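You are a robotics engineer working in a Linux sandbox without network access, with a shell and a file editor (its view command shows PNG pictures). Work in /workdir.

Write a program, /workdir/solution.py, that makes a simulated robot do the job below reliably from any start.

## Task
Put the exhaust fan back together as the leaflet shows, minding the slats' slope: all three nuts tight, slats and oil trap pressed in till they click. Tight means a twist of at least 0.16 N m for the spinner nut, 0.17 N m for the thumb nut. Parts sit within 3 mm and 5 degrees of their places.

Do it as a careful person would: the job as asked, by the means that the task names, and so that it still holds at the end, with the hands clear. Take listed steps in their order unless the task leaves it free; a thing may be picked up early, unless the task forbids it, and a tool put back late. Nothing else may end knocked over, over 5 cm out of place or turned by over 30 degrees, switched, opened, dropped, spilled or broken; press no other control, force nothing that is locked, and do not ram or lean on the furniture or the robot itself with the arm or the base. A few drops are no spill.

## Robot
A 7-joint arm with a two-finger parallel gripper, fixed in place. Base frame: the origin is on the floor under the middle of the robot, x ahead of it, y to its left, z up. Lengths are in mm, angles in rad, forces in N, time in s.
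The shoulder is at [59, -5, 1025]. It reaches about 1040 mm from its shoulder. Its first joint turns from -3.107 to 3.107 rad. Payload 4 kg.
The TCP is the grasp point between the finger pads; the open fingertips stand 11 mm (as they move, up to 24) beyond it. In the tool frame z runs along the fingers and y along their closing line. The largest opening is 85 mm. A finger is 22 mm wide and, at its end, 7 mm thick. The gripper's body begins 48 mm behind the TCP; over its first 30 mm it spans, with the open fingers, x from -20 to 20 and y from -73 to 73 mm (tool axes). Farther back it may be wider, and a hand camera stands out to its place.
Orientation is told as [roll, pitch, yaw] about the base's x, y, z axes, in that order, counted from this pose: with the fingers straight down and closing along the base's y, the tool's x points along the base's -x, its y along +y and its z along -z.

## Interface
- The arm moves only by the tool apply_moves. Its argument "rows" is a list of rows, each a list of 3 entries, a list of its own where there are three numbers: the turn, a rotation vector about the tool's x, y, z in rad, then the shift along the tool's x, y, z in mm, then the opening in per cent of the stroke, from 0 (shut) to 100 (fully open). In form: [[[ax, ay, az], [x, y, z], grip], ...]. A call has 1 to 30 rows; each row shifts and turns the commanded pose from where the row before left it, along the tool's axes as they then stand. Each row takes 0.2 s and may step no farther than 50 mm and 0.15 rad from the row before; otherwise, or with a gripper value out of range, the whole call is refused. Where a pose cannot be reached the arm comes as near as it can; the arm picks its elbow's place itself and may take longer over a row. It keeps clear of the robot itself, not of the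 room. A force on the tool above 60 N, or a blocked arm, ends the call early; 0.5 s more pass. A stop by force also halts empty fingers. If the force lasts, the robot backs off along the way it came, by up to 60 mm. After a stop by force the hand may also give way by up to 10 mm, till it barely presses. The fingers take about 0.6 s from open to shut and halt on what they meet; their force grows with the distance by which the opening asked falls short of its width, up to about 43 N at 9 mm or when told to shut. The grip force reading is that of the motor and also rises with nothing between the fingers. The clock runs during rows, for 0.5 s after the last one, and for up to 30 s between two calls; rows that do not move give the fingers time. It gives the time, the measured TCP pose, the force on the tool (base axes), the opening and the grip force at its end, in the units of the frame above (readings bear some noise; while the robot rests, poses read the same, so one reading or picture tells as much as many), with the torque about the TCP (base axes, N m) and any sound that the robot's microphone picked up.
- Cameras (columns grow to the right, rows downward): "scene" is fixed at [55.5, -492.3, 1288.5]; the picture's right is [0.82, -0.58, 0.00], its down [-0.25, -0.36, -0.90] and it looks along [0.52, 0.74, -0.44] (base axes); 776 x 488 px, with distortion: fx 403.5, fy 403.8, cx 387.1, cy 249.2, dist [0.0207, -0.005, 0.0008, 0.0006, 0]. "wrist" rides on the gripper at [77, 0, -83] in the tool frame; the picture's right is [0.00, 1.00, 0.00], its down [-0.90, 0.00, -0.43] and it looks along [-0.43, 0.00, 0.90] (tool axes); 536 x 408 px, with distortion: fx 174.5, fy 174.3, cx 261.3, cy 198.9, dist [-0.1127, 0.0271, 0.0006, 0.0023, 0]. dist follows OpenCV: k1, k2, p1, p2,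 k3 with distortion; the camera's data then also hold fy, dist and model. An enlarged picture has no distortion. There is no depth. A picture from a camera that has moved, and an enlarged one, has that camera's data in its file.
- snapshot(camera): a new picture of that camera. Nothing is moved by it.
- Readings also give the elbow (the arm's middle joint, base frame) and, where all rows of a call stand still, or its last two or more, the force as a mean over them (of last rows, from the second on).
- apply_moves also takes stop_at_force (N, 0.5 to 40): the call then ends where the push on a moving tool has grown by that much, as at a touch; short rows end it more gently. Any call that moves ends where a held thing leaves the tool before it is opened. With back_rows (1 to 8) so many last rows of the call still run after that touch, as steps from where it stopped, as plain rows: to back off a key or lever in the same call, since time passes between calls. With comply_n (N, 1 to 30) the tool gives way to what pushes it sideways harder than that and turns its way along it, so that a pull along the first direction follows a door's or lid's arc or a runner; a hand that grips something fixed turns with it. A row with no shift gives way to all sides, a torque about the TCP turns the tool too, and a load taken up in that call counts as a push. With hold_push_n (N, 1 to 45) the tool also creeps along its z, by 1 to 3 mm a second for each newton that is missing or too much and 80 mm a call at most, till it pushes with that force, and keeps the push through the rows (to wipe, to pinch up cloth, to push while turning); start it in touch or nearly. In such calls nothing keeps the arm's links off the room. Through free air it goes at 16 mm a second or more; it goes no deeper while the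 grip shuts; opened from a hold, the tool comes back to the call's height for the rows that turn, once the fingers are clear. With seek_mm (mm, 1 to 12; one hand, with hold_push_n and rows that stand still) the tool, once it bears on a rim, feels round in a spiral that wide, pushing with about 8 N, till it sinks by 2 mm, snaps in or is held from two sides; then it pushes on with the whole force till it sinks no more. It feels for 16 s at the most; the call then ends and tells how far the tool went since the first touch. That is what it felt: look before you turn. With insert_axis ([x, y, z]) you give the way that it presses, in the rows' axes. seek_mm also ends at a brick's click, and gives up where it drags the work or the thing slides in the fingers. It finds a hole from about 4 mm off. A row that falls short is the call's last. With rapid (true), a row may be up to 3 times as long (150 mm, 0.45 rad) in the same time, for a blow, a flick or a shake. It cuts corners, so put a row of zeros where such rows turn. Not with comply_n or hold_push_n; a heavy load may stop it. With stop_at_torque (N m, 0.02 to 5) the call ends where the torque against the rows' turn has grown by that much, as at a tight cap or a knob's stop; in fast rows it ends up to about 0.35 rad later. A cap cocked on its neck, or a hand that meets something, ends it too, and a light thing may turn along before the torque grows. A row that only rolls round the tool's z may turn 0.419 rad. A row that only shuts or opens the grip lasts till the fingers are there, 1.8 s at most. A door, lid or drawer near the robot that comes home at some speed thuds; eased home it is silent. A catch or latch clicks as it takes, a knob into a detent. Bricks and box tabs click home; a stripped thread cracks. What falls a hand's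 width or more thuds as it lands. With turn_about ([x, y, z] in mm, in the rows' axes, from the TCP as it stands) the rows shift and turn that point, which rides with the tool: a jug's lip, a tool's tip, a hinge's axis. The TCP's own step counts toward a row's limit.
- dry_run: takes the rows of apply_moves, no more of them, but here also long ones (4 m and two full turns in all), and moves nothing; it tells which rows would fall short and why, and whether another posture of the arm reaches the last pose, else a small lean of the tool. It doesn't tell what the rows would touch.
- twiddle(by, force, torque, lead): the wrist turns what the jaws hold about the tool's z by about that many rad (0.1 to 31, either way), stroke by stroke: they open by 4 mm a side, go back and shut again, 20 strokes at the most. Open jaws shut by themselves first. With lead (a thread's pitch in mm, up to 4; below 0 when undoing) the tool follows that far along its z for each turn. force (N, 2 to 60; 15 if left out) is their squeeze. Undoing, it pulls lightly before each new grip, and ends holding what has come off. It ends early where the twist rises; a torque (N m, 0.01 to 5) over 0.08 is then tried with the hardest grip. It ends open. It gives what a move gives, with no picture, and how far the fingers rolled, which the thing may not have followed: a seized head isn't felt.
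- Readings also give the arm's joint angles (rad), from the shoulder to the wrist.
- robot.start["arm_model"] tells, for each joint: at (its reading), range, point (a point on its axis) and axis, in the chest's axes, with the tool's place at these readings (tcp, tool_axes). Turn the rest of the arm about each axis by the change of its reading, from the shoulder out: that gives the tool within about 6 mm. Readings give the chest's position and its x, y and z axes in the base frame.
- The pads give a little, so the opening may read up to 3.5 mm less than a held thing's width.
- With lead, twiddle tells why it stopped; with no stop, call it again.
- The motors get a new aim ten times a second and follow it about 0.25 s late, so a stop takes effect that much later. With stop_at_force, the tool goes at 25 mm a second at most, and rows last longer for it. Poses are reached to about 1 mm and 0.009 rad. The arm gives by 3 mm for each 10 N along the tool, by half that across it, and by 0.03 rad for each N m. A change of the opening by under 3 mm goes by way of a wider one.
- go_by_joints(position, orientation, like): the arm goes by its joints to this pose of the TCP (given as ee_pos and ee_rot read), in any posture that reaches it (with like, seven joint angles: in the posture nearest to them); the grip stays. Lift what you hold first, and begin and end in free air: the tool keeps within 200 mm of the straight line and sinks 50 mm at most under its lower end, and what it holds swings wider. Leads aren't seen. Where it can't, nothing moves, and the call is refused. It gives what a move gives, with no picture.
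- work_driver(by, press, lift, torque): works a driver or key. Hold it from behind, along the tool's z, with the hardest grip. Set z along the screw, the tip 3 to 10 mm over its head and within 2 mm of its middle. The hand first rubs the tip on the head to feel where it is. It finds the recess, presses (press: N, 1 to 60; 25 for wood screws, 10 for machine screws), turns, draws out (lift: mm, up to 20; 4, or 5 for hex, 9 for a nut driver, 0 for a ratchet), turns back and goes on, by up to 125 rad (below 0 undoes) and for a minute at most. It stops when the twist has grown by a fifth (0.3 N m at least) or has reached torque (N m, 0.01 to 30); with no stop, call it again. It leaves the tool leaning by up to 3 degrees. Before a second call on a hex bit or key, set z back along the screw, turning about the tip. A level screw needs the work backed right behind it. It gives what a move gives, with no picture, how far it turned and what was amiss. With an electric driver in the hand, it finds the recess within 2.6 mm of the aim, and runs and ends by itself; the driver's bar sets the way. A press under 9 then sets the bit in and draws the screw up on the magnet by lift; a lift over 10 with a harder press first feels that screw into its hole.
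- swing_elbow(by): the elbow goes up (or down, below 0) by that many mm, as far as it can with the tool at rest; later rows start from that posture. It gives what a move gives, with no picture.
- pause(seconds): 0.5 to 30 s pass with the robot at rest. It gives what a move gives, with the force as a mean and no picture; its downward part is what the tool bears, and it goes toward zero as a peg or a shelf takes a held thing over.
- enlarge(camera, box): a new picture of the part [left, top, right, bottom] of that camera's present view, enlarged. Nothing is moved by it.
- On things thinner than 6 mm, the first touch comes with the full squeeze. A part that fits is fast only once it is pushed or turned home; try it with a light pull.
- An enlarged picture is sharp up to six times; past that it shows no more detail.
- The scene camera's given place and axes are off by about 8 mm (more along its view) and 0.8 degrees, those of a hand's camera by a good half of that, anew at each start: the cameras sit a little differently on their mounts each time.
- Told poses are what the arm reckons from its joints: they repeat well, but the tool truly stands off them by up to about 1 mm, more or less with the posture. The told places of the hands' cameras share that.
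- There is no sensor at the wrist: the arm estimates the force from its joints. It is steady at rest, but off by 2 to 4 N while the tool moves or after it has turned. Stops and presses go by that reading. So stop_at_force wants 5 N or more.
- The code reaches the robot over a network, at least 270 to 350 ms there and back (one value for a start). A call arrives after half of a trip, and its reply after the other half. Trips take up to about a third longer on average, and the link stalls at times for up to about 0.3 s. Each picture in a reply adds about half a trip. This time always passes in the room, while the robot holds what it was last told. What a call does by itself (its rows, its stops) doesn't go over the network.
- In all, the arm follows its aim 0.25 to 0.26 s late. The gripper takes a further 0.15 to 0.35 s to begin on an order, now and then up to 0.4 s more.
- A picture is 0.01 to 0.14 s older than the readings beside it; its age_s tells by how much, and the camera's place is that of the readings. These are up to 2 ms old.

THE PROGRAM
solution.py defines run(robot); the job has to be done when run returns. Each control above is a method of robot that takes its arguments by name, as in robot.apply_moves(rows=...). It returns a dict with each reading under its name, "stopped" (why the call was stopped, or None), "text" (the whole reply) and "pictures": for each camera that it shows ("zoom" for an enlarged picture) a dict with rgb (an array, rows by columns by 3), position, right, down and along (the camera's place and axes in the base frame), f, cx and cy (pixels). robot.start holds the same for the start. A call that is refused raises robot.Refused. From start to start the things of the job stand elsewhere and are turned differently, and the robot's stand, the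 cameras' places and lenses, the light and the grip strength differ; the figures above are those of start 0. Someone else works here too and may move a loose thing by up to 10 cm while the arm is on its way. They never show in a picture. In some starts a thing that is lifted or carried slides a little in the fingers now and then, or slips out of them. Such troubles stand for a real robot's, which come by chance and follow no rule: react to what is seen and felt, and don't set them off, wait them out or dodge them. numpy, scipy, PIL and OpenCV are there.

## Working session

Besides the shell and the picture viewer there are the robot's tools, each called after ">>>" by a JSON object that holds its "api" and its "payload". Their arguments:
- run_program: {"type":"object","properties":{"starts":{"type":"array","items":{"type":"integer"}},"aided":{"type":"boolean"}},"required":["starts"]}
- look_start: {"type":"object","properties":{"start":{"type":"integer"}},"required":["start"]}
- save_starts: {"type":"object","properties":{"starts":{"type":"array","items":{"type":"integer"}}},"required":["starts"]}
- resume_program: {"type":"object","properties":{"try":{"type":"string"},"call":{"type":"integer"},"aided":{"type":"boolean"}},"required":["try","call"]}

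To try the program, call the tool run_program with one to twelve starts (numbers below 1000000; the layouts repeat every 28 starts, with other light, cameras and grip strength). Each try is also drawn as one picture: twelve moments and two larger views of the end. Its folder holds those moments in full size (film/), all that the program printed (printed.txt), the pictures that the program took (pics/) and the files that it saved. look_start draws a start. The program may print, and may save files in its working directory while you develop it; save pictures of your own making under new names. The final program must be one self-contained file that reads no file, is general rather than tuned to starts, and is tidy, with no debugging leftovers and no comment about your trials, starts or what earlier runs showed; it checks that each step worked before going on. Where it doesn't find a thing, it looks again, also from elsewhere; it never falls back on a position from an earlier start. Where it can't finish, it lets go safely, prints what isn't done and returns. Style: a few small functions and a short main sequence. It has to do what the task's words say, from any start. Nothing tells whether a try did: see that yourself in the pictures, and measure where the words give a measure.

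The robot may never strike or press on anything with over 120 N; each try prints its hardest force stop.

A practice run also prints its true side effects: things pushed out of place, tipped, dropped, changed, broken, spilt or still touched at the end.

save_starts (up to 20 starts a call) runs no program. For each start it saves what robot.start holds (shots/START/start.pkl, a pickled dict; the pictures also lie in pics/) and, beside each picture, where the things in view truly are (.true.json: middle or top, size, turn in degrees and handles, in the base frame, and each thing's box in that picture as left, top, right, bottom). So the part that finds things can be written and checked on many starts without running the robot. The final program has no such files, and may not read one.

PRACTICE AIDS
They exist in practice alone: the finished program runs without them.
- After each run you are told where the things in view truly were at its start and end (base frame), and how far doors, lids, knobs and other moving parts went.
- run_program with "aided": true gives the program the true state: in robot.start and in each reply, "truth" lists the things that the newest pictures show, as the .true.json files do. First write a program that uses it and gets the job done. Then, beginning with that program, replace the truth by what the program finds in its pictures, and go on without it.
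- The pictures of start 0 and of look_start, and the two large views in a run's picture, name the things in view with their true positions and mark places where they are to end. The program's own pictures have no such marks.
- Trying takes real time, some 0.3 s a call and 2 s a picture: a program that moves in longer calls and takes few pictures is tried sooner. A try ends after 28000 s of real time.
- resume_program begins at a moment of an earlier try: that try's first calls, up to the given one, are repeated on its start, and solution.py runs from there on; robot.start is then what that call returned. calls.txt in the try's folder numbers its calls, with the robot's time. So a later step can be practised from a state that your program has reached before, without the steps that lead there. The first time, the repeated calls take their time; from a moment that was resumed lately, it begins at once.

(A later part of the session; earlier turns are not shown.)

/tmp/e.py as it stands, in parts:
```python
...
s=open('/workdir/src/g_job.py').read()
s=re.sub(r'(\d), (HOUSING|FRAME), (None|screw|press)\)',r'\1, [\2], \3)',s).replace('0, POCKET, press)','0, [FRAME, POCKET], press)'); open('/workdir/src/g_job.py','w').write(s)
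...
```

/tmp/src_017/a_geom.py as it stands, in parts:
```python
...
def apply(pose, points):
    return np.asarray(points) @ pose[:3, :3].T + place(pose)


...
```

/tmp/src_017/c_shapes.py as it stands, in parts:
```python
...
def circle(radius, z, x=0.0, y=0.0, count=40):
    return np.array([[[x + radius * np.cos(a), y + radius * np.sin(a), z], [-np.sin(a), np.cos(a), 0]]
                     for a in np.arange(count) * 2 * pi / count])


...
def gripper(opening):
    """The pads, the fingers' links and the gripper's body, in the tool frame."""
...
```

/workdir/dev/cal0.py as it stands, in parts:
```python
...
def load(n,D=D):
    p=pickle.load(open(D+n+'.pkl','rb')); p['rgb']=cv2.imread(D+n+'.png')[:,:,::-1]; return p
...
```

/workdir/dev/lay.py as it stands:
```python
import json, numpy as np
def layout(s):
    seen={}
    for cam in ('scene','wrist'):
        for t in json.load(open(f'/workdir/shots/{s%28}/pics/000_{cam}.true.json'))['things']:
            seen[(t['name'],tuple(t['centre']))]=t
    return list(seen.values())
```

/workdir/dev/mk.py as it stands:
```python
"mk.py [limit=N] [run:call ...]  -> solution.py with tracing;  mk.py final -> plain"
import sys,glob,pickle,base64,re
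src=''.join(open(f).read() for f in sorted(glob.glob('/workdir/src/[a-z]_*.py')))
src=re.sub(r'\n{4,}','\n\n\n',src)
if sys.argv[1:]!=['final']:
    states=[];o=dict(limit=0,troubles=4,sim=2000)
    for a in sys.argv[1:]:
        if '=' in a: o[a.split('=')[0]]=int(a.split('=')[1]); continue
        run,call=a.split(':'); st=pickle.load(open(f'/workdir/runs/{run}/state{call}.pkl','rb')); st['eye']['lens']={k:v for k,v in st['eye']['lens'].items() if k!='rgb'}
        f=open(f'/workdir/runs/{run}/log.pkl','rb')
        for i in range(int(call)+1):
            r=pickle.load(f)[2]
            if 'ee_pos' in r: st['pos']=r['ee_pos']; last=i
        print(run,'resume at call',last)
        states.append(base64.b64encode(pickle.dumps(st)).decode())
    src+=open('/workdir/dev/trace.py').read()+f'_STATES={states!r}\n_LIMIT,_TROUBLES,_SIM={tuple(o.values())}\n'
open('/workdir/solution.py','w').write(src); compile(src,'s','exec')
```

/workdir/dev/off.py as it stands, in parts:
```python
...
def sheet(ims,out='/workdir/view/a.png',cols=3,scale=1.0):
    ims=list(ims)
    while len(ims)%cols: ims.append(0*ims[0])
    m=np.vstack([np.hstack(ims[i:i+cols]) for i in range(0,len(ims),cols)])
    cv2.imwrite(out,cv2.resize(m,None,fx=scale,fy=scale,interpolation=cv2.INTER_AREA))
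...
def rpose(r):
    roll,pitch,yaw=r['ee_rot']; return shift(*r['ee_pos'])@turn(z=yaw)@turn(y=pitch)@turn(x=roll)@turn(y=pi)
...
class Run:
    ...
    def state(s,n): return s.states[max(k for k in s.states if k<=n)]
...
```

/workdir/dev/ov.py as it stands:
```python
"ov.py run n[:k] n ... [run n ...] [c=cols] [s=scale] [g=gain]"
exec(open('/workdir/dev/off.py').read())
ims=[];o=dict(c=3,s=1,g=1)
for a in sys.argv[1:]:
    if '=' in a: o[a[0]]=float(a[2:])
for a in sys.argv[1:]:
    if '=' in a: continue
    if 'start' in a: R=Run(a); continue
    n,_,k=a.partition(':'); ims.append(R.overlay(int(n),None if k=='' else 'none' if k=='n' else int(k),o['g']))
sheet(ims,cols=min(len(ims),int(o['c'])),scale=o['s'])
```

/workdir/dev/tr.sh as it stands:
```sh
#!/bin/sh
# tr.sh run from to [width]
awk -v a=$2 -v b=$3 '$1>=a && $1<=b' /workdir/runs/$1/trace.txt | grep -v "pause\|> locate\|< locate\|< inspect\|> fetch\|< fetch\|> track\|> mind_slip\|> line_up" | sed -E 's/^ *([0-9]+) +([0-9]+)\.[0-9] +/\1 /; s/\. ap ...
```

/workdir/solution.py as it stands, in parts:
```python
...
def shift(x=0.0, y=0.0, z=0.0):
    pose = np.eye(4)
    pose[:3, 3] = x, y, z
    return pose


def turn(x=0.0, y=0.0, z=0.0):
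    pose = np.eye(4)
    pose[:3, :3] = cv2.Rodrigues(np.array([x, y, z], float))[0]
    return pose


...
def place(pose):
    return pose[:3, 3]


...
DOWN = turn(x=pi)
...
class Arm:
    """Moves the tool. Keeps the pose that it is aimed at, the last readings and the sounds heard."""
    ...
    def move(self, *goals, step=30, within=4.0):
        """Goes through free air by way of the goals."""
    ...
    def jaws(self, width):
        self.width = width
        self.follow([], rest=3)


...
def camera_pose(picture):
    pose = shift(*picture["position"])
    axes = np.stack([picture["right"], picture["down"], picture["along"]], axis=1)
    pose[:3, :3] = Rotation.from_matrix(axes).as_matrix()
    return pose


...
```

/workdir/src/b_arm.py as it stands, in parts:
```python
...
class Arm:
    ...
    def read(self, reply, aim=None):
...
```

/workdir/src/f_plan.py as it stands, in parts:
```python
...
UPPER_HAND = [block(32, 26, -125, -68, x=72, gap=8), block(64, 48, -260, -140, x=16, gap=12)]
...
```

```bash
cd /workdir && sh dev/tr.sh 019_start16 96 112 170; echo ......; sh dev/tr.sh 019_start16 165 228 170
```

```text
96 . 9 [347.6 478.5 936.5] F [1.01 -0.83 -1.32] Tz 0.03 op 47.2 
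97 < identify [[0.88 <461.44 465.19 739.21 y-2.6 l0.0>]] 
97 truth [([462.0 465.0 742.0] -24.0 0)]
97 < fitting_grip [Grip(w26 lean0.00) <0.00 0.00 69.70 y0.0 l0.0>] 
97 > pick washer <461.44 465.19 740.24 y-2.6 l0.0> Grip(w26 lean0.00)
98 . 16 [461.2 465.0 804.4] F [-0.1 0.21 0.64] Tz 0.04 op 37.2 
99 ~ washer [v99] 0.75 [-0.13 0.12 -0.22] [ 0. -0. -0.01]
99 ~ washer [v95 v97 v99] 0.78 [-0.21 0.1 -0.4 ] [ 0. -0. -0.]
100 . 9 {_force: 20} [461.6 465.4 775.5] F [-0.89 0.79 -0.55] Tz 0.02 op 37.2 
101 . 18 {_force: 8} [461.6 466.0 763.1] F [1.3 -2.6 -0.2] Tz 0.0 op 37.2 ["stop 14: FORCE
102 . 3 [461.3 465.3 763.9] F [1.76 -0.15 -0.87] Tz -0.08 op 37.2 
103 . 3 [461.3 465.3 764.1] F [2.06 -0.68 -0.61] Tz -0.07 op 24.0 
104 ~ washer [v104] 0.56 [-0.03 0.04 0. ] [ 0. 0.02 -0. ]
105 . 6 [460.9 464.9 793.6] F [2.13 -1.03 -1.87] Tz -0.15 op 24.0 
105 > insert washer <0.00 0.00 69.70 y0.0 l0.0>
106 . 23 [518.0 384.0 940.6] F [1.9 -3.5 -1.5] Tz -0.03 op 0.0 [heard: thud stop 10: the held thing left the tool
106 !! line_up the arm was held up: stop 10: the held thing left the tool
106 > free_hand 
106 > release 
107 . 3 [514.7 387.4 940.6] F [1.47 -1.66 -0.29] Tz -0.03 op 12.0 
108 . 7 [511.1 391.0 980.4] F [2.96 -1.32 -2.41] Tz -0.07 op 12.0 
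109 . 3 [514.6 387.1 981.0] F [2.31 -0.5 -1.7] Tz -0.09 op 12.0 
109 > height_over washer <0.00 0.00 69.70 y0.0 l0.0>
109 > find_fan washer
110 . 14 [632.0 70.8 985.8] F [0.19 -1.85 -1.88] Tz -0.02 op 12.0 
112 . 7 [595.1 214.4 987.4] F [1.94 -0.21 -1.14] Tz 0.04 op 12.0 
......
166 . 7 [595.1 213.8 986.6] F [-0.11 0.27 -2.06] Tz -0.14 op 36.0 
167 ~ housing [v165 v167] 0.97 [0.06 0.24 0.06] [-0. -0. -0.] 2
168 . 4 [590.0 232.5 955.4] F [0.4 -0.1 -1.51] Tz -0.12 op 36.0 
170 . 9 [637.4 53.0 955.2] F [0.05 0.49 -0.99] Tz -0.14 op 36.0 
171 ~ washer [v169 v171] 0.81 [ 0.11 -0.38 -1.05] [ 0.04 -0.11 -0. ] 6
171 < height_over -1.05 
171 truth [([660.0 161.0 795.0] -89.0 0) ([675.0 161.0 812.0] -7.0 0)]
171 < install None cpu15
171 > install spinner nut
171 > inspect spinner nut <798.95 -198.01 742.17 y0.0 l0.0>
172 . 14 [711.1 -280.7 946.7] F [-0.52 0.82 -0.57] Tz -0.06 op 36.0 
174 . 9 [761.6 -89.8 944.6] F [0.16 0.35 -1.12] Tz -0.19 op 36.0 
175 < identify [[0.66 <798.14 -196.66 741.33 y0.3 l0.0>]] 
175 truth [([795.0 -197.0 754.0] 90.0 0)]
175 < fitting_grip [Grip(w31 lean0.20) <0.00 0.00 73.70 y0.0 l0.0>] 
175 > pick spinner nut <798.14 -196.66 741.33 y0.3 l0.0> Grip(w31 lean0.20)
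176 . 11 [789.9 -194.3 809.3] F [-0.2 -0.44 -2.77] Tz -0.07 op 43.2 
177 ~ spinner nut [v177] 0.46 [-1.47 0.06 0.26] [ 0. -0. -0.01]
177 ~ spinner nut [v173 v175 v177] 0.51 [-0.13 -0.16 0.39] [-0. 0. 0.]
178 . 9 {_force: 20} [794.9 -196.0 781.3] F [0.0 -0.04 0.72] Tz 0.0 op 43.2 
179 . 8 {_force: 15} [797.2 -196.4 769.9] F [0.81 0.45 2.75] Tz 0.0 op 43.2 
180 . 3 [797.3 -196.4 770.1] F [1.15 0.79 3.09] Tz 0.01 op 30.4 
181 ~ spinner nut [v181] 0.12 [-0.09 -0.27 -0. ] [-0. 0. -0.]
182 . 6 [797.5 -196.4 799.9] F [0.63 0.53 0.13] Tz -0.11 op 30.4 
182 > insert spinner nut <0.00 0.00 73.70 y0.0 l0.0>
183 . 23 [672.8 161.2 866.8] F [1.24 0.7 2.92] Tz 0.01 op 30.4 
184 ~ spinner nut [v184] 0.27 [-0.04 -0.22 0. ] [-0. 0. -0.]
184 ~ spinner nut [v184] 0.35 [-1.31 -0.08 2.15] [-0. 0. -0.]
184 ~ spinner nut [v184] 0.36 [-1.62 -0. -0.41] [-0. 0. -0.]
184 ~ spinner nut [v184] 0.36 [-2.28 0.04 -2.39] [-0. -0. -0.]
184 ~ spinner nut [v184] 0.35 [-1.31 -0.08 2.15] [-0. 0. -0.]
184 ~ spinner nut [v184] 0.35 [-1.31 -0.08 2.15] [-0. 0. -0.]
185 ~ housing [v185] 0.98 [-0.02 0.01 0.01] [-0. -0. 0.04]
186 . 4 [675.0 162.3 859.6] F [1.14 -0.47 3.08] Tz -0.01 op 30.4 
186 < line_up <675.30 162.22 846.36 y16.2 l11.7> 
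186 truth [([660.0 161.0 795.0] -89.0 0) ([671.0 160.0 851.0] 123.0 0)]
187 . 10 {_force: 10} [675.5 162.6 850.0] F [0.04 -0.43 -1.61] Tz -0.03 op 30.0 
187 > start_thread 
188 . 18 [674.7 163.5 850.5] F [1.6 -1.9 -1.6] Tz 0.01 op 30.0 
189 . 30 [675.3 161.3 850.9] F [-1.0 -1.5 -0.1] Tz 0.01 op 29.6 
190 . 4 [674.8 161.3 849.7] F [-0.8 -1.1 -0.6] Tz 0.17 op 29.6 
190 > release 0
191 . 3 [674.8 161.5 849.8] F [-1.38 -1.33 -0.84] Tz 0.2 op 41.6 
192 . 3 [674.8 161.5 849.8] F [-1.32 -1.28 -0.65] Tz 0.18 op 41.6 
193 . 16 [674.6 162.3 840.7] F [-0.52 -1.24 -0.76] Tz -0.01 op 42.8 
194 . 10 [674.2 162.3 840.2] F [-1.9 -4.4 -1.6] Tz 0.13 op 42.8 
195 . 3 [674.4 162.3 840.4] F [-2.43 -4.2 -1.87] Tz 0.12 op 27.6 
196 . 19 [674.0 162.7 839.6] F [-1.1 -2.8 -0.1] Tz 0.18 op 27.6 
197 . 3 [674.1 162.5 839.7] F [-1.41 -3.03 -0.76] Tz 0.17 op 42.8 
198 . 18 [674.4 162.4 840.3] F [-2.5 -3.7 -0.5] Tz 0.19 op 42.8 
199 . 3 [674.3 162.3 840.3] F [-2.63 -3.73 -0.8] Tz 0.18 op 27.6 
200 . 19 [674.5 162.2 839.1] F [-2.0 -2.9 -1.5] Tz 0.09 op 27.6 
201 . 3 [674.6 162.2 839.2] F [-1.58 -2.92 -1.81] Tz 0.04 op 42.8 
202 . 18 [674.6 162.0 839.8] F [-1.1 -3.9 0.0] Tz 0.1 op 42.8 
203 . 3 [674.6 162.0 839.9] F [-1.91 -4.02 0.16] Tz 0.08 op 27.6 
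204 . 19 [674.5 162.5 839.5] F [-2.5 -2.6 -0.6] Tz 0.08 op 27.6 
205 . 3 [674.5 162.4 839.6] F [-2.83 -2.86 -0.62] Tz 0.06 op 42.8 
206 . 18 [674.6 162.4 839.9] F [-1.7 -3.7 -1.1] Tz 0.13 op 42.8 
207 . 3 [674.6 162.2 840.1] F [-1.68 -4.33 -0.71] Tz 0.12 op 27.6 
208 . 19 [674.6 162.7 839.5] F [-2.6 -1.6 -0.5] Tz 0.11 op 27.6 
209 . 3 [674.6 162.6 839.5] F [-1.8 -2.47 -0.57] Tz 0.13 op 42.8 
210 . 18 [674.1 161.9 839.7] F [-4.0 -4.5 0.0] Tz 0.25 op 42.8 
211 . 3 [674.1 162.0 839.9] F [-4.64 -4.93 -0.38] Tz 0.23 op 27.6 
212 . 19 [674.2 162.0 839.6] F [-1.3 -1.8 -1.1] Tz 0.1 op 27.6 
213 . 3 [674.2 162.0 839.7] F [-2.33 -2.26 -1.2] Tz 0.1 op 42.8 
214 . 18 [674.8 162.3 840.3] F [-0.5 -4.2 0.1] Tz 0.02 op 42.8 
215 . 3 [674.8 162.3 840.0] F [-1.25 -4.03 -0.12] Tz 0.03 op 27.6 
216 . 19 [674.8 162.9 838.9] F [-1.5 -1.9 0.2] Tz 0.04 op 27.6 
217 . 3 [674.8 162.8 839.0] F [-1.41 -1.87 -0.14] Tz 0.03 op 42.8 
218 . 18 [674.8 162.2 840.3] F [-1.3 -3.3 -0.1] Tz 0.18 op 42.8 
219 . 3 [674.9 162.3 840.4] F [-1.16 -3.13 0.74] Tz 0.13 op 27.6 
220 . 19 [674.5 162.4 839.2] F [-1.5 -1.7 -1.3] Tz 0.11 op 27.6 
221 . 3 [674.5 162.4 839.3] F [-1.42 -1.88 -1.5] Tz 0.08 op 42.8 
222 . 18 [674.5 162.3 839.9] F [-2.7 -4.3 -0.2] Tz 0.26 op 42.8 
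223 . 3 [674.6 162.3 840.0] F [-3.41 -3.8 -0.33] Tz 0.23 op 27.6 
224 . 19 [674.9 161.8 839.4] F [-1.8 -4.1 -0.7] Tz 0.12 op 27.6 
225 . 3 [674.9 161.8 839.7] F [-2.1 -3.85 -1.2] Tz 0.09 op 42.8 
226 . 12 [674.8 162.2 840.1] F [-0.1 -0.3 -1.2] Tz 0.0 op 42.8 
227 . 3 [676.1 160.8 840.2] F [1.81 -1.06 -0.68] Tz 0.04 op 7.2 
227 !! tighten the nut is not between the fingers
227 > free_hand 
227 > release 
228 . 3 [674.8 162.6 840.4] F [0.92 -1.03 -0.43] Tz 0.02 op 15.2 
```

```bash
cd /workdir && python3 dev/ov.py 019_start7 131:-1 133:-1 135:-1 139:0 142:0 019_start16 173:-1 177:-1 181:0 184:0 c=3 s=1
```

```text
(no output)
```

View /workdir/view/a.png

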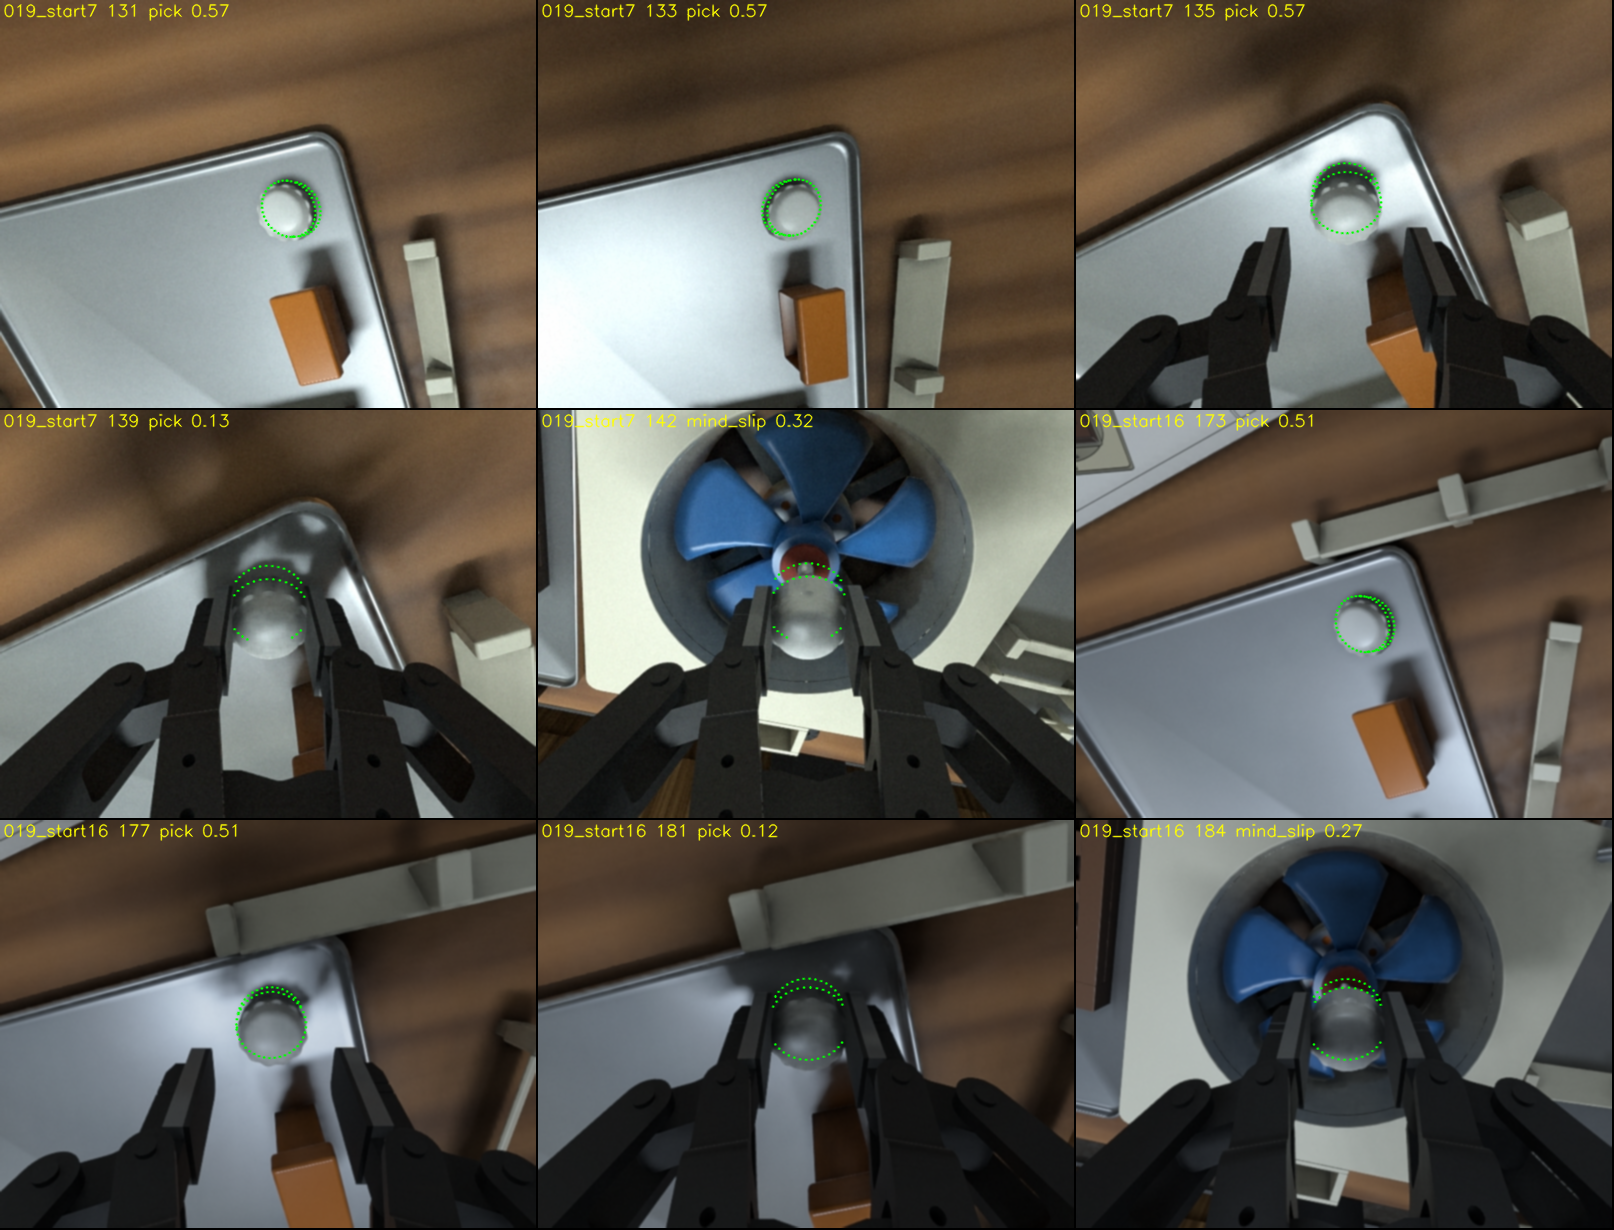

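```bash
cd /workdir && sh dev/tr.sh 019_start14 119 144 150; echo ....; sh dev/tr.sh 019_start21 303 314 150; echo ...; sh dev/tr.sh 019_start22 493 503 150
```

```text
119 . 9 [678.2 -24.9 950.8] F [-0.84 0.23 -0.46] Tz -0.02 op 36.8 
120 ~ washer [v118 v120] 0.82 [ 0.38 -0.43 -1.02] [-0. 0.07 0. ] 6
120 < height_over -1.02 
120 truth [([719.0 72.0 795.0] -81.0 0) ([734.0 74.0 812.0] -8.0 0)]
120 > install spinner nut
120 > inspect spinner nut <844.49 -359.19 742.89 y0.0 l0.0>
121 . 16 [739.4 -418.1 927.0] F [-1.17 0.27 -0.4] Tz 0.07 op 36.8 
123 . 9 [823.7 -240.0 928.3] F [-0.59 -0.42 0.05] Tz 0.05 op 36.8 
124 < identify [[0.85 <844.83 -360.15 741.22 y3.4 l0.0>]] 
124 truth [([845.0 -361.0 750.0] 159.0 0)]
124 < fitting_grip [Grip(w31 lean0.60) <0.00 0.00 73.70 y0.0 l0.0>] 
124 > pick spinner nut <844.83 -360.15 741.22 y3.4 l0.0> Grip(w31 lean0.60)
125 . 13 [813.9 -361.8 802.1] F [-0.53 -0.75 -0.13] Tz 0.0 op 43.6 
126 ~ spinner nut [v126] 0.91 [ 0.25 -0.07 -0.36] [-0. 0. -0.]
126 ~ spinner nut [v122 v124 v126] 0.87 [ 0.09 -0.03 -0.09] [0. 0. 0.]
127 . 9 {_force: 20} [829.8 -360.7 780.0] F [-0.63 1.83 0.42] Tz -0.05 op 43.6 
128 . 8 {_force: 15} [837.1 -361.2 775.1] F [-1.53 -0.92 5.3] Tz 0.08 op 44.0 
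128 !! pick the fingers dont get down round the spinner nut
128 > free_hand 
128 > release 
129 . 3 [836.9 -361.0 775.3] F [1.61 -0.58 0.34] Tz 0.01 op 52.8 
130 . 7 [814.7 -362.1 808.9] F [0.91 -0.83 0.5] Tz 0.12 op 52.8 
130 > inspect spinner nut <549.68 -101.17 742.89 y0.0 l0.0>
131 . 20 [465.6 -183.4 941.6] F [-0.35 -0.47 0.13] Tz -0.05 op 52.8 
133 . 9 [507.3 9.4 941.3] F [0.3 0.2 -0.27] Tz 0.1 op 52.8 
134 < identify [] 
134 truth [([845.0 -361.0 750.0] 159.0 0)]
134 > inspect spinner nut <844.83 -360.15 741.22 y3.4 l0.0>
135 . 19 [742.8 -419.0 927.3] F [0.35 -0.65 0.07] Tz -0.08 op 52.8 
137 . 9 [823.0 -240.1 926.7] F [0.07 -0.36 -0.24] Tz 0.11 op 52.8 
138 < identify [[0.86 <844.84 -360.27 741.54 y-4.8 l0.0>]] 
138 truth [([845.0 -361.0 750.0] 159.0 0)]
138 < fitting_grip [Grip(w31 lean0.50) <0.00 0.00 73.70 y0.0 l0.0>] 
138 > pick spinner nut <844.84 -360.27 741.54 y-4.8 l0.0> Grip(w31 lean0.50)
139 . 12 [819.0 -357.5 804.3] F [0.62 -1.05 0.1] Tz 0.05 op 42.8 
140 ~ spinner nut [v140] 0.89 [ 0.1 0.12 -0.59] [-0. 0. -0.]
140 ~ spinner nut [v136 v138 v140] 0.85 [ 0.03 0.03 -0.12] [-0. 0. 0.]
141 . 9 {_force: 20} [832.8 -359.2 781.7] F [0.17 0.8 0.11] Tz -0.02 op 42.8 
142 . 8 {_force: 15} [839.4 -359.8 775.1] F [-2.67 0.28 5.39] Tz 0.07 op 42.8 
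142 !! pick the fingers dont get down round the spinner nut
142 > free_hand 
142 > release 
143 . 3 [839.2 -359.6 775.3] F [-0.59 0.15 -0.18] Tz -0.11 op 50.8 
144 . 7 [820.4 -358.0 811.1] F [-0.28 0.14 0.2] Tz -0.15 op 50.8 
144 > inspect spinner nut <844.84 -360.27 741.54 y-4.8 l0.0>
....
303 . 9 [492.0 127.1 984.7] F [-1.67 -0.01 0.11] Tz -0.16 op 32.0 
304 ~ thumb nut [v302 v304] 0.67 [ 0.2 -0.15 0.06] [ 0.07 0.07 -0. ] 5
304 < height_over 0.06 
304 truth [([627.0 162.0 795.0] 98.0 0) ([507.0 237.0 848.0] -115.0 0) ([454.0 265.0 747.0] 23.0 0)]
304 > install thumb nut
304 > inspect thumb nut <454.04 265.25 740.58 y9.2 l0.0>
305 . 5 [453.5 151.0 934.0] F [-1.18 -0.56 0.75] Tz 0.03 op 32.0 
307 . 9 [343.9 314.2 934.3] F [-2.29 -0.56 1.72] Tz -0.06 op 32.0 
308 < identify [[0.68 <453.62 264.48 740.41 y-4.7 l0.0>]] 
308 truth [([507.0 237.0 848.0] -115.0 0) ([454.0 265.0 747.0] 23.0 0)]
308 < fitting_grip [Grip(w24 lean0.00) <-91.00 94.00 100.30 y0.0 l0.0>] 
308 > pick thumb nut <453.62 264.48 741.01 y-4.7 l0.0> Grip(w24 lean0.00)
309 . 29 [454.2 263.8 808.0] F [-3.98 -1.93 1.1] Tz -0.38 op 36.0 
310 ~ thumb nut [v310] 0.60 [0.25 0.31 0.09] [-0. -0. -0.03]
310 ~ thumb nut [v306 v308 v310] 0.64 [ 0.16 0.13 -0.11] [ 0. -0. -0.]
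311 . 9 {_force: 20} [453.7 265.3 779.5] F [-0.4 1.72 -0.48] Tz 0.11 op 36.0 
312 . 8 {_force: 15} [454.5 265.3 771.4] F [0.8 -2.5 6.16] Tz -0.11 op 36.0 
312 !! pick the fingers dont get down round the thumb nut
312 > free_hand 
312 > release 
313 . 3 [454.5 265.5 771.4] F [0.33 1.57 -0.6] Tz -0.08 op 43.9 
314 . 7 [454.2 265.9 811.4] F [-0.17 -1.28 -2.43] Tz -0.21 op 43.9 
314 > inspect thumb nut <453.62 264.48 741.01 y-4.7 l0.0>
...
494 . 9 [532.7 17.6 981.2] F [-0.23 0.74 -1.1] Tz -0.27 op 25.0 
495 ~ slat [v493 v495] 0.84 [-0.37 -0.36 0.4 ] [-0.15 0.53 -0.04] 4
495 < height_over 0.40 
495 truth [([594.0 119.0 795.0] -89.0 0) ([672.0 121.0 851.0] -88.0 0) ([541.0 -307.0 755.0] 164.0 87) ([576.0 119.0 851.0] -88.0 0) ([608.0 120.0 851
495 > install slat
495 > inspect slat <545.32 -289.54 754.50 y160.3 l88.7>
496 . 9 [523.6 -178.7 930.7] F [0.47 -0.17 -1.48] Tz -0.31 op 25.0 
498 . 9 [452.0 -356.6 944.4] F [0.94 0.84 -1.22] Tz -0.14 op 25.0 
499 < identify [[0.81 <545.47 -289.27 755.20 y159.9 l88.8>]] 
499 truth [([672.0 121.0 851.0] -88.0 0) ([541.0 -307.0 755.0] 164.0 87) ([576.0 119.0 851.0] -88.0 0) ([608.0 120.0 851.0] -88.0 0) ([640.0 120.0 851
499 < fitting_grip [Grip(w12 lean0.30) <0.00 -64.00 92.40 y0.0 l0.0>] 
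499 < turning_grip [Grip(w12 lean0.60) <589.15 391.15 743.31 y-89.9 l0.0>] 
499 > pick slat <545.47 -289.27 755.63 y159.9 l88.8> Grip(w12 lean0.60)
500 . 25 [522.9 -359.1 940.2] F [-0.9 1.5 -2.4] Tz -0.37 op 25.0 [out of reach approached as far as the arm can: row 18 (row 18: joint 6 at its end (1
500 !! pick the arm was held up: it falls short or presses on something
500 > free_hand 
500 > release 
501 . 3 [522.9 -359.2 940.3] F [-1.69 1.62 -1.3] Tz -0.41 op 32.8 
502 . 7 [521.4 -360.4 942.4] F [-0.3 1.3 -2.4] Tz -0.33 op 32.8 [out of reach approached as far as the arm can: row 1 (row 1: joint 6 at its end (1 is
503 . 6 [518.3 -365.9 947.2] F [0.3 0.9 -1.4] Tz -0.31 op 32.8 [out of reach approached as far as the arm can: row 2 (row 2: joint 6 at its end (1 is 
```

```bash
cd /workdir && python3 dev/ov.py 019_start14 122 124 126 019_start21 306 308 310 019_start5 519 019_start10 522 019_start12 95 c=3 s=1
```

```text
(no output)
```

View /workdir/view/a.png

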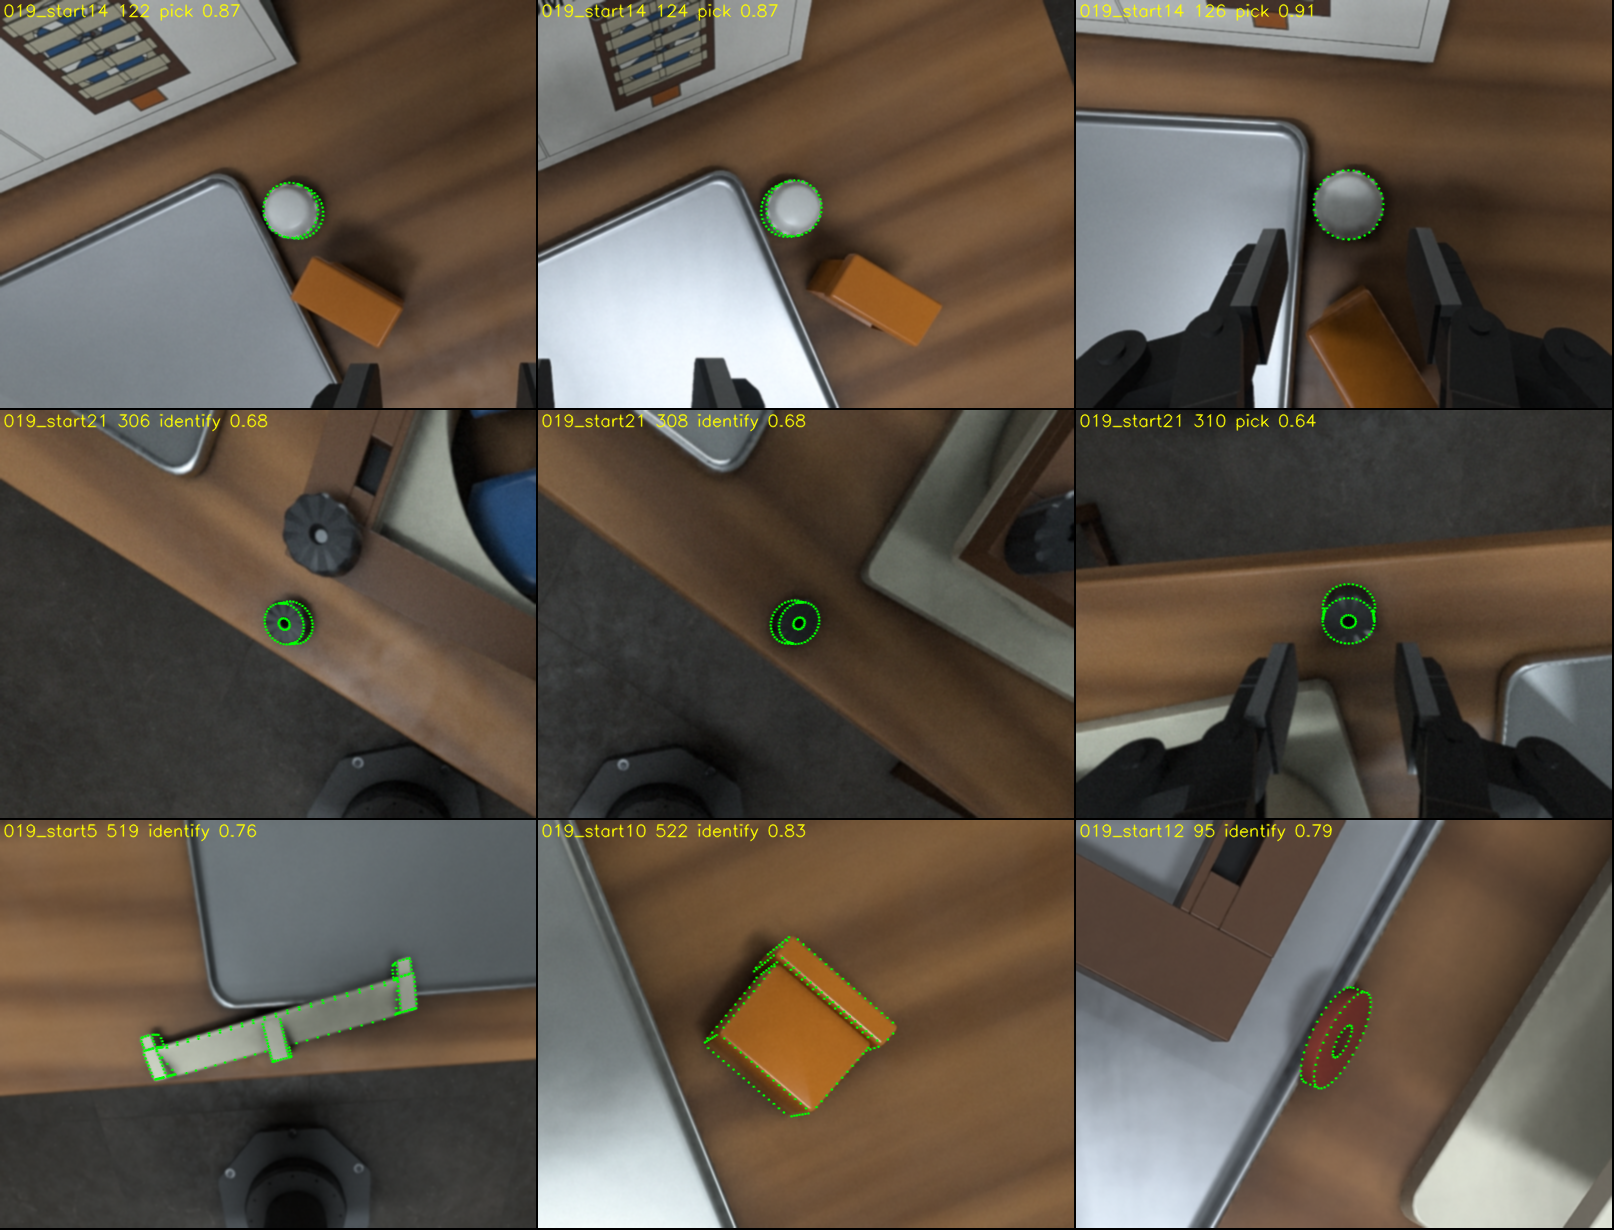

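```bash
cd /workdir && cat > /tmp/a.py <<'E'
exec(open('/workdir/dev/off.py').read())
R=Run('019_start21')
st=R.state(312); fan=st['fan']
for n in (311,312,313,321,322,323,331,332,342,352,362):
    r=R.L[n][2]; T=rpose(r)
    print(n,r['ee_pos'],np.round(r['ee_rot'],2),'F',np.round(T[:3,:3].T@np.array(r.get('mean force') or r['wrist_force']),1),'T',np.round(T[:3,:3].T@r['torque'],2),'nut top',apply(inv(T)@fan,[91,94,114]),apply(inv(T)@fan,[-91,94,114])[:1],'corner',apply(inv(T)@fan,[105,105,100]), r['joint angles'] if n==312 else '')
print(R.L[312][2]['text'][:900])
E
python3 /tmp/a.py; ls runs/019_start21/film | head -20
```

```text
311 [453.7, 265.3, 779.5] [ 0.   -0.   -0.08] F [0.5 1.7 0.5] T [ 0.27 -0.04 -0.11] nut top [-56.02 -23.72 -75.29] [-95.99] corner [-42.16 -12.48 -61.34] 
312 [454.5, 265.3, 771.4] [ 0.   -0.01 -0.08] F [-1.1 -2.4 -6.2] T [-0.19 -0.21  0.11] nut top [-55.56 -23.35 -83.32] [-95.87] corner [-41.63 -12.19 -69.37] [-0.012, 1.086, -1.091, 1.731, 1.114, 1.07, 1.576]
313 [454.5, 265.5, 771.4] [ 0.   -0.01 -0.08] F [-0.2  1.6  0.6] T [ 0.35 -0.03  0.08] nut top [-55.74 -23.55 -83.21] [-96.05] corner [-41.79 -12.39 -69.29] 
321 [453.6, 264.7, 779.7] [-0.    0.   -0.29] F [-0.6  0.3  0.6] T [ 0.08 -0.05 -0.2 ] nut top [-59.3  -11.64 -75.26] [-134.4] corner [-43.5   -3.37 -61.3 ] 
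322 [455.3, 264.7, 771.1] [ 0.   -0.01 -0.29] F [ 2.5 -2.6 -7.9] T [-0.04 -0.66  0.06] nut top [-58.89 -11.42 -83.12] [-134.64] corner [-42.86  -3.3  -69.32] 
323 [455.2, 264.9, 771.0] [ 0.   -0.02 -0.29] F [-0.7 -0.  -1.2] T [0.11 0.   0.07] nut top [-59.29 -11.59 -83.04] [-135.04] corner [-43.22  -3.46 -69.29] 
331 [453.9, 264.5, 780.3] [ 0.   -0.   -0.26] F [-1.3  0.2 -0.5] T [0.14 0.25 0.1 ] nut top [-58.69 -12.58 -74.7 ] [-129.13] corner [-43.12  -3.98 -60.68] 
332 [454.8, 264.1, 771.4] [ 0.   -0.01 -0.25] F [ 2.7 -1.6 -5.6] T [-0.06 -0.73  0.01] nut top [-58.55 -13.12 -82.91] [-127.81] corner [-42.89  -4.36 -69.1 ] 
342 [455.3, 264.7, 771.1] [ 0.   -0.01 -0.22] F [-2.  -0.2 -6.7] T [ 0.19 -0.05 -0.05] nut top [-57.85 -15.18 -83.24] [-121.85] corner [-42.45  -6.01 -69.4 ] 
352 [455.4, 265.0, 771.1] [ 0.   -0.02 -0.23] F [ 0.  -0.4 -9.1] T [ 0.13 -0.39  0.08] nut top [-58.25 -15.06 -83.02] [-124.29] corner [-42.7   -6.04 -69.25] 
362 [454.6, 264.5, 771.1] [-0.   -0.01 -0.3 ] F [-1.5 -2.2 -6.3] T [-0.22 -0.14 -0.03] nut top [-59.44 -10.78 -83.18] [-136.85] corner [-43.36  -2.76 -69.39] 
t: 742.1
ee_pos: [454.5, 265.3, 771.4]
ee_rot: [0.004, -0.007, -0.084]
wrist_force: [0.9, -2.9, 5.4]
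mean force: [0.8, -2.5, 6.16]
torque: [0.17, -0.22, -0.11]
opening: 36.0
finger_force: 0.1
joint angles: [-0.012, 1.086, -1.091, 1.731, 1.114, 1.07, 1.576]
elbow: [429.0, -12.8, 1226.2]
joints allow a turn about the tool's z of: [6.283, -1.571]
chest position: [-0.1, -0.0, 1024.9]
chest axes: [[1.0, 0.0, 0.0001], [0.0, 1.0, 0.0001], [-0.0001, -0.0001, 1.0]]
00_0s.png
01_28s.png
02_86s.png
03_116s.png
04_151s.png
05_195s.png
06_278s.png
07_357s.png
08_445s.png
09_557s.png
10_764s.png
11_887s.png
```

View /workdir/runs/019_start21/film/10_764s.png

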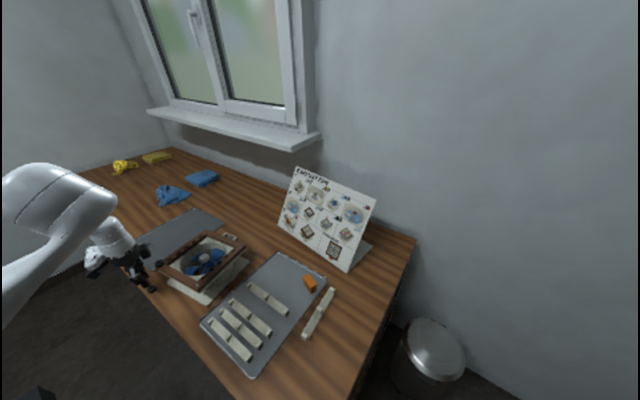

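```bash
cd /workdir && cat dev/hand.py; python3 dev/hand.py
```

```text
"truth of the held part in the tool frame at each in-hand picture"
exec(open('/workdir/dev/off.py').read())
for run in sys.argv[1:]:
    R=Run(run); done=set()
    for f in R.F:
        n,tool=f[5][0]
        if np.allclose(tool,np.eye(4)) and n not in done:
            done.add(n); T=rpose(R.reply(n)); sh=SH[f[2]]
            ts=sorted(R.truth(n,f[2]),key=lambda t:norm(t['centre']-apply(T@f[3],sh.middle))); ts=[t for t in ts if 'tray' not in t['name']]
            if ts: print(run,n,f[1][-1],f[2],'true',apply(inv(T),ts[0]['centre']).round(1),'tilt',ts[0]['tilt'],'assumed',apply(f[3],sh.middle).round(1),'fit',apply(f[4][1],sh.middle).round(1),round(f[4][0],2))
```

View /workdir/view/a.png

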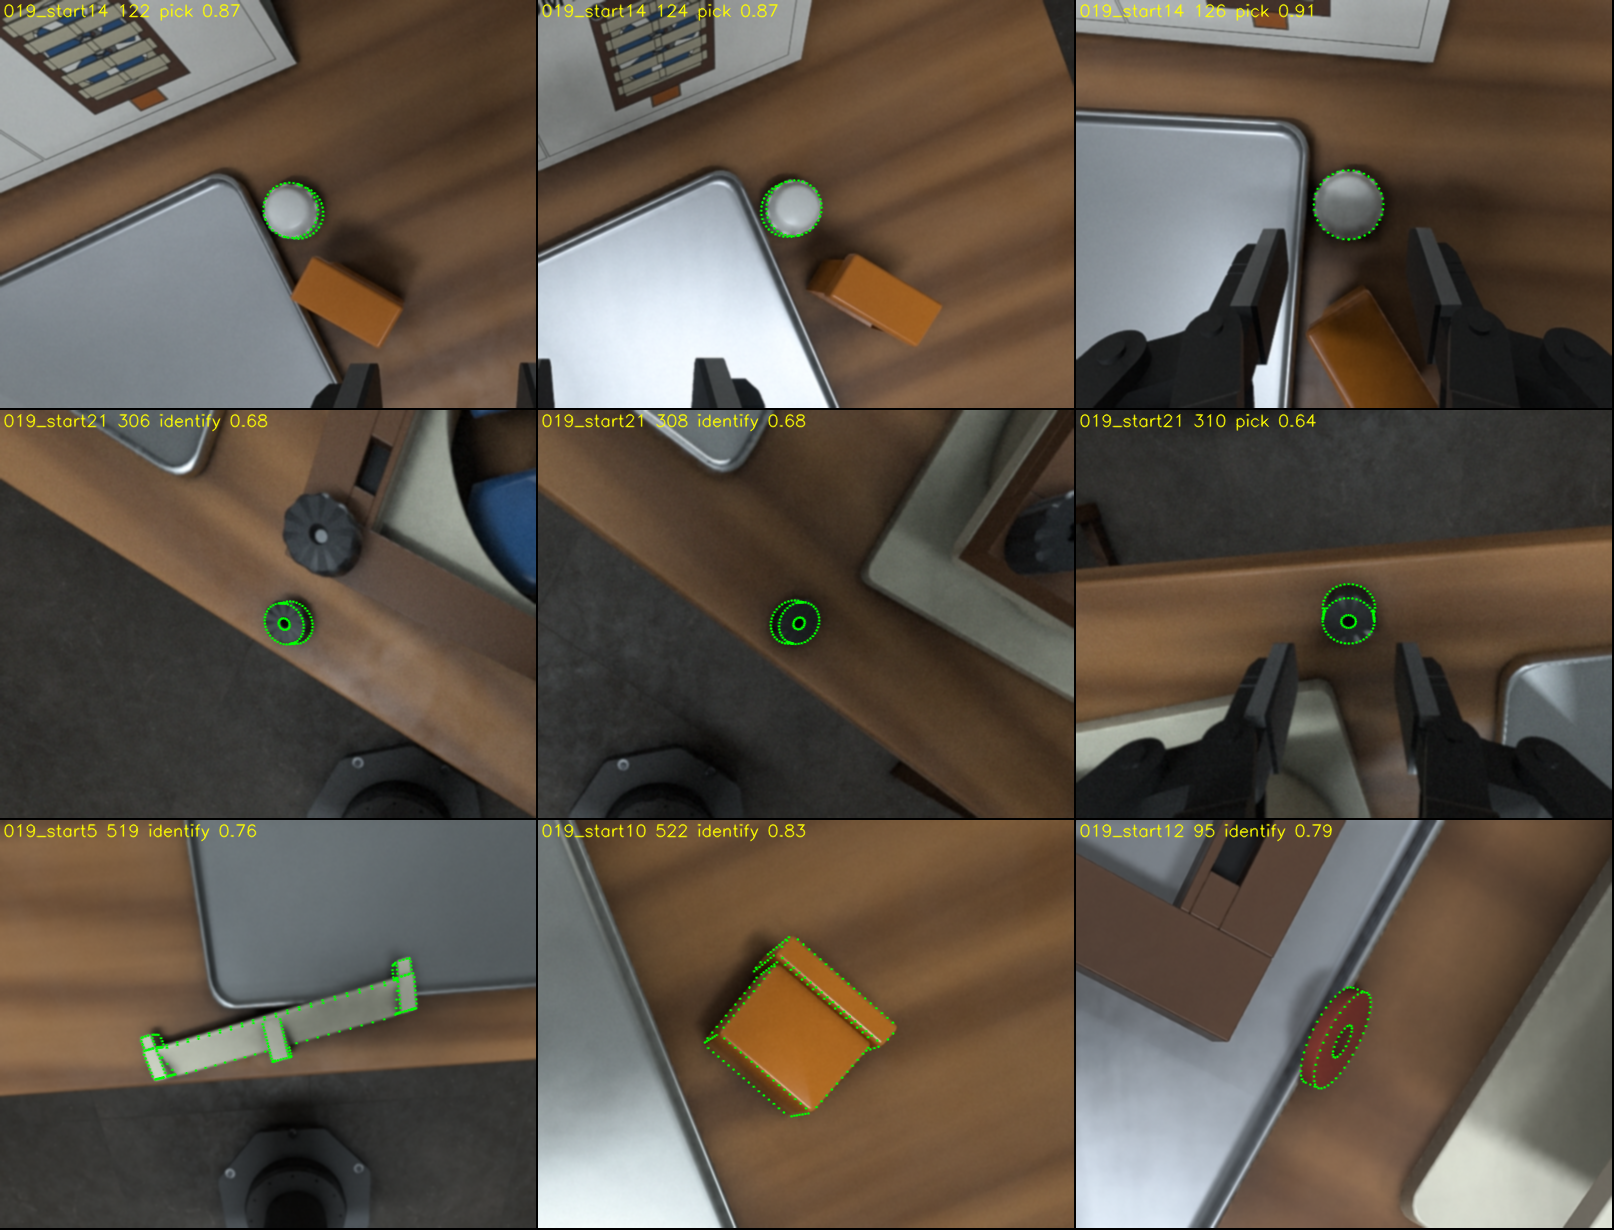

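```bash
cd /workdir && python3 dev/mk.py final && cat >> solution.py <<'E'

def run(robot):
    import pickle
    arm = Arm(robot); out = []
    cam = robot.start["pictures"]["scene"]; C = camera_pose(cam)
    arm.jaws(36)
    p = np.array([330., -290, 1150])
    look = np.arctan2(*(p - place(C))[1::-1])
    for yaw in (look - pi / 2, look - pi / 4, look, look - 3 * pi / 4, look - pi):
        arm.move(shift(*p) @ turn(z=yaw) @ DOWN)
        q = apply(inv(C), p + [0, 0, 100]); u = q[:2] / q[2] * cam["f"] + [cam["cx"], cam["cy"]]
        r = robot.enlarge(camera="scene", box=[int(max(0, u[0] - 230)), int(max(0, u[1] - 160)), int(min(776, u[0] + 230)), int(min(488, u[1] + 160))])
        out.append((arm.pose, r["pictures"]["zoom"]))
    pickle.dump(out, open("hand.pkl", "wb"))
E
```

```text
(no output)
```

>>> {"api": "run_program", "payload": {"starts": [0], "aided": true}}

```text
start 0: the program ran to its end; ended at 22 s after 11 calls; force stops 0; side effects: none; picture: runs/020_start0/film.png
truly, at the start (base frame, mm): fan housing middle [666.0, 169.0, 795.0], turned -98.0 degrees; shaft spacer middle [500.0, 616.0, 745.0], turned -166.0 degrees; fan rotor middle [748.0, -61.0, 757.0], turned -90.0 degrees; fibre washer middle [480.0, 522.0, 750.0], turned 142.0 degrees; louvre frame middle [682.0, 440.0, 752.0], turned -91.0 degrees; spinner nut middle [732.0, -268.0, 750.0], turned -45.0 degrees; thumb nut middle [468.0, 274.0, 747.0], turned -82.0 degrees; thumb nut middle [492.0, 90.0, 747.0], turned -78.0 degrees; louvre slat middle [550.0, -224.0, 761.0], turned -176.0 degrees; louvre slat middle [536.0, -100.0, 762.0], turned -90.0 degrees; louvre slat middle [573.0, -100.0, 762.0], turned -90.0 degrees; louvre slat middle [610.0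, -100.0, 762.0], turned -90.0 degrees; louvre slat middle [647.0, -100.0, 762.0], turned -90.0 degrees; oil trap middle [800.0, -262.0, 762.0], turned -169.0 degrees
truly, at the end (base frame, mm): fan housing middle [666.0, 169.0, 795.0], turned -98.0 degrees; shaft spacer middle [500.0, 616.0, 745.0], turned -166.0 degrees; fan rotor middle [748.0, -61.0, 757.0], turned -90.0 degrees; fibre washer middle [480.0, 522.0, 750.0], turned 142.0 degrees; louvre frame middle [682.0, 440.0, 752.0], turned -91.0 degrees; spinner nut middle [732.0, -268.0, 750.0], turned -45.0 degrees; thumb nut middle [468.0, 274.0, 747.0], turned -82.0 degrees; thumb nut middle [492.0, 90.0, 747.0], turned -78.0 degrees; louvre slat middle [550.0, -224.0, 761.0], turned -176.0 degrees; louvre slat middle [536.0, -100.0, 762.0], turned -90.0 degrees; louvre slat middle [573.0, -100.0, 762.0], turned -90.0 degrees; louvre slat middle [610.0, -100.0, 762.0], turned -90.0 degrees; louvre slat middle [647.0, -100.0, 762.0], turned -90.0 degrees; oil trap middle [800.0, -262.0, 762.0], turned -169.0 degrees
```

```bash
cd /workdir && cat > dev/handshape.py <<'E'
exec(open('/workdir/dev/off.py').read())
ims=[]
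for T,p in pickle.load(open('/workdir/runs/020_start0/hand.pkl','rb')):
    im=np.ascontiguousarray((255*(p['rgb'][:,:,::-1]/255.)**0.55).astype(np.uint8)); C=camera_pose(p)
    P=np.concatenate([s.edges[:,0] for s in gripper(36)+UPPER_HAND]); q=apply(inv(C)@T,P); u=q[:,:2]/q[:,2:]*p['f']+[p['cx'],p['cy']]
    for x in u: cv2.circle(im,tuple((x*16).astype(int)),10,(0,255,0),-1,cv2.LINE_AA,4)
    c=int(im.shape[1]/2); ims.append(im[:488,c-230:c+230])
sheet(ims,cols=3)
E
python3 dev/handshape.py
```

```text
(no output)
```

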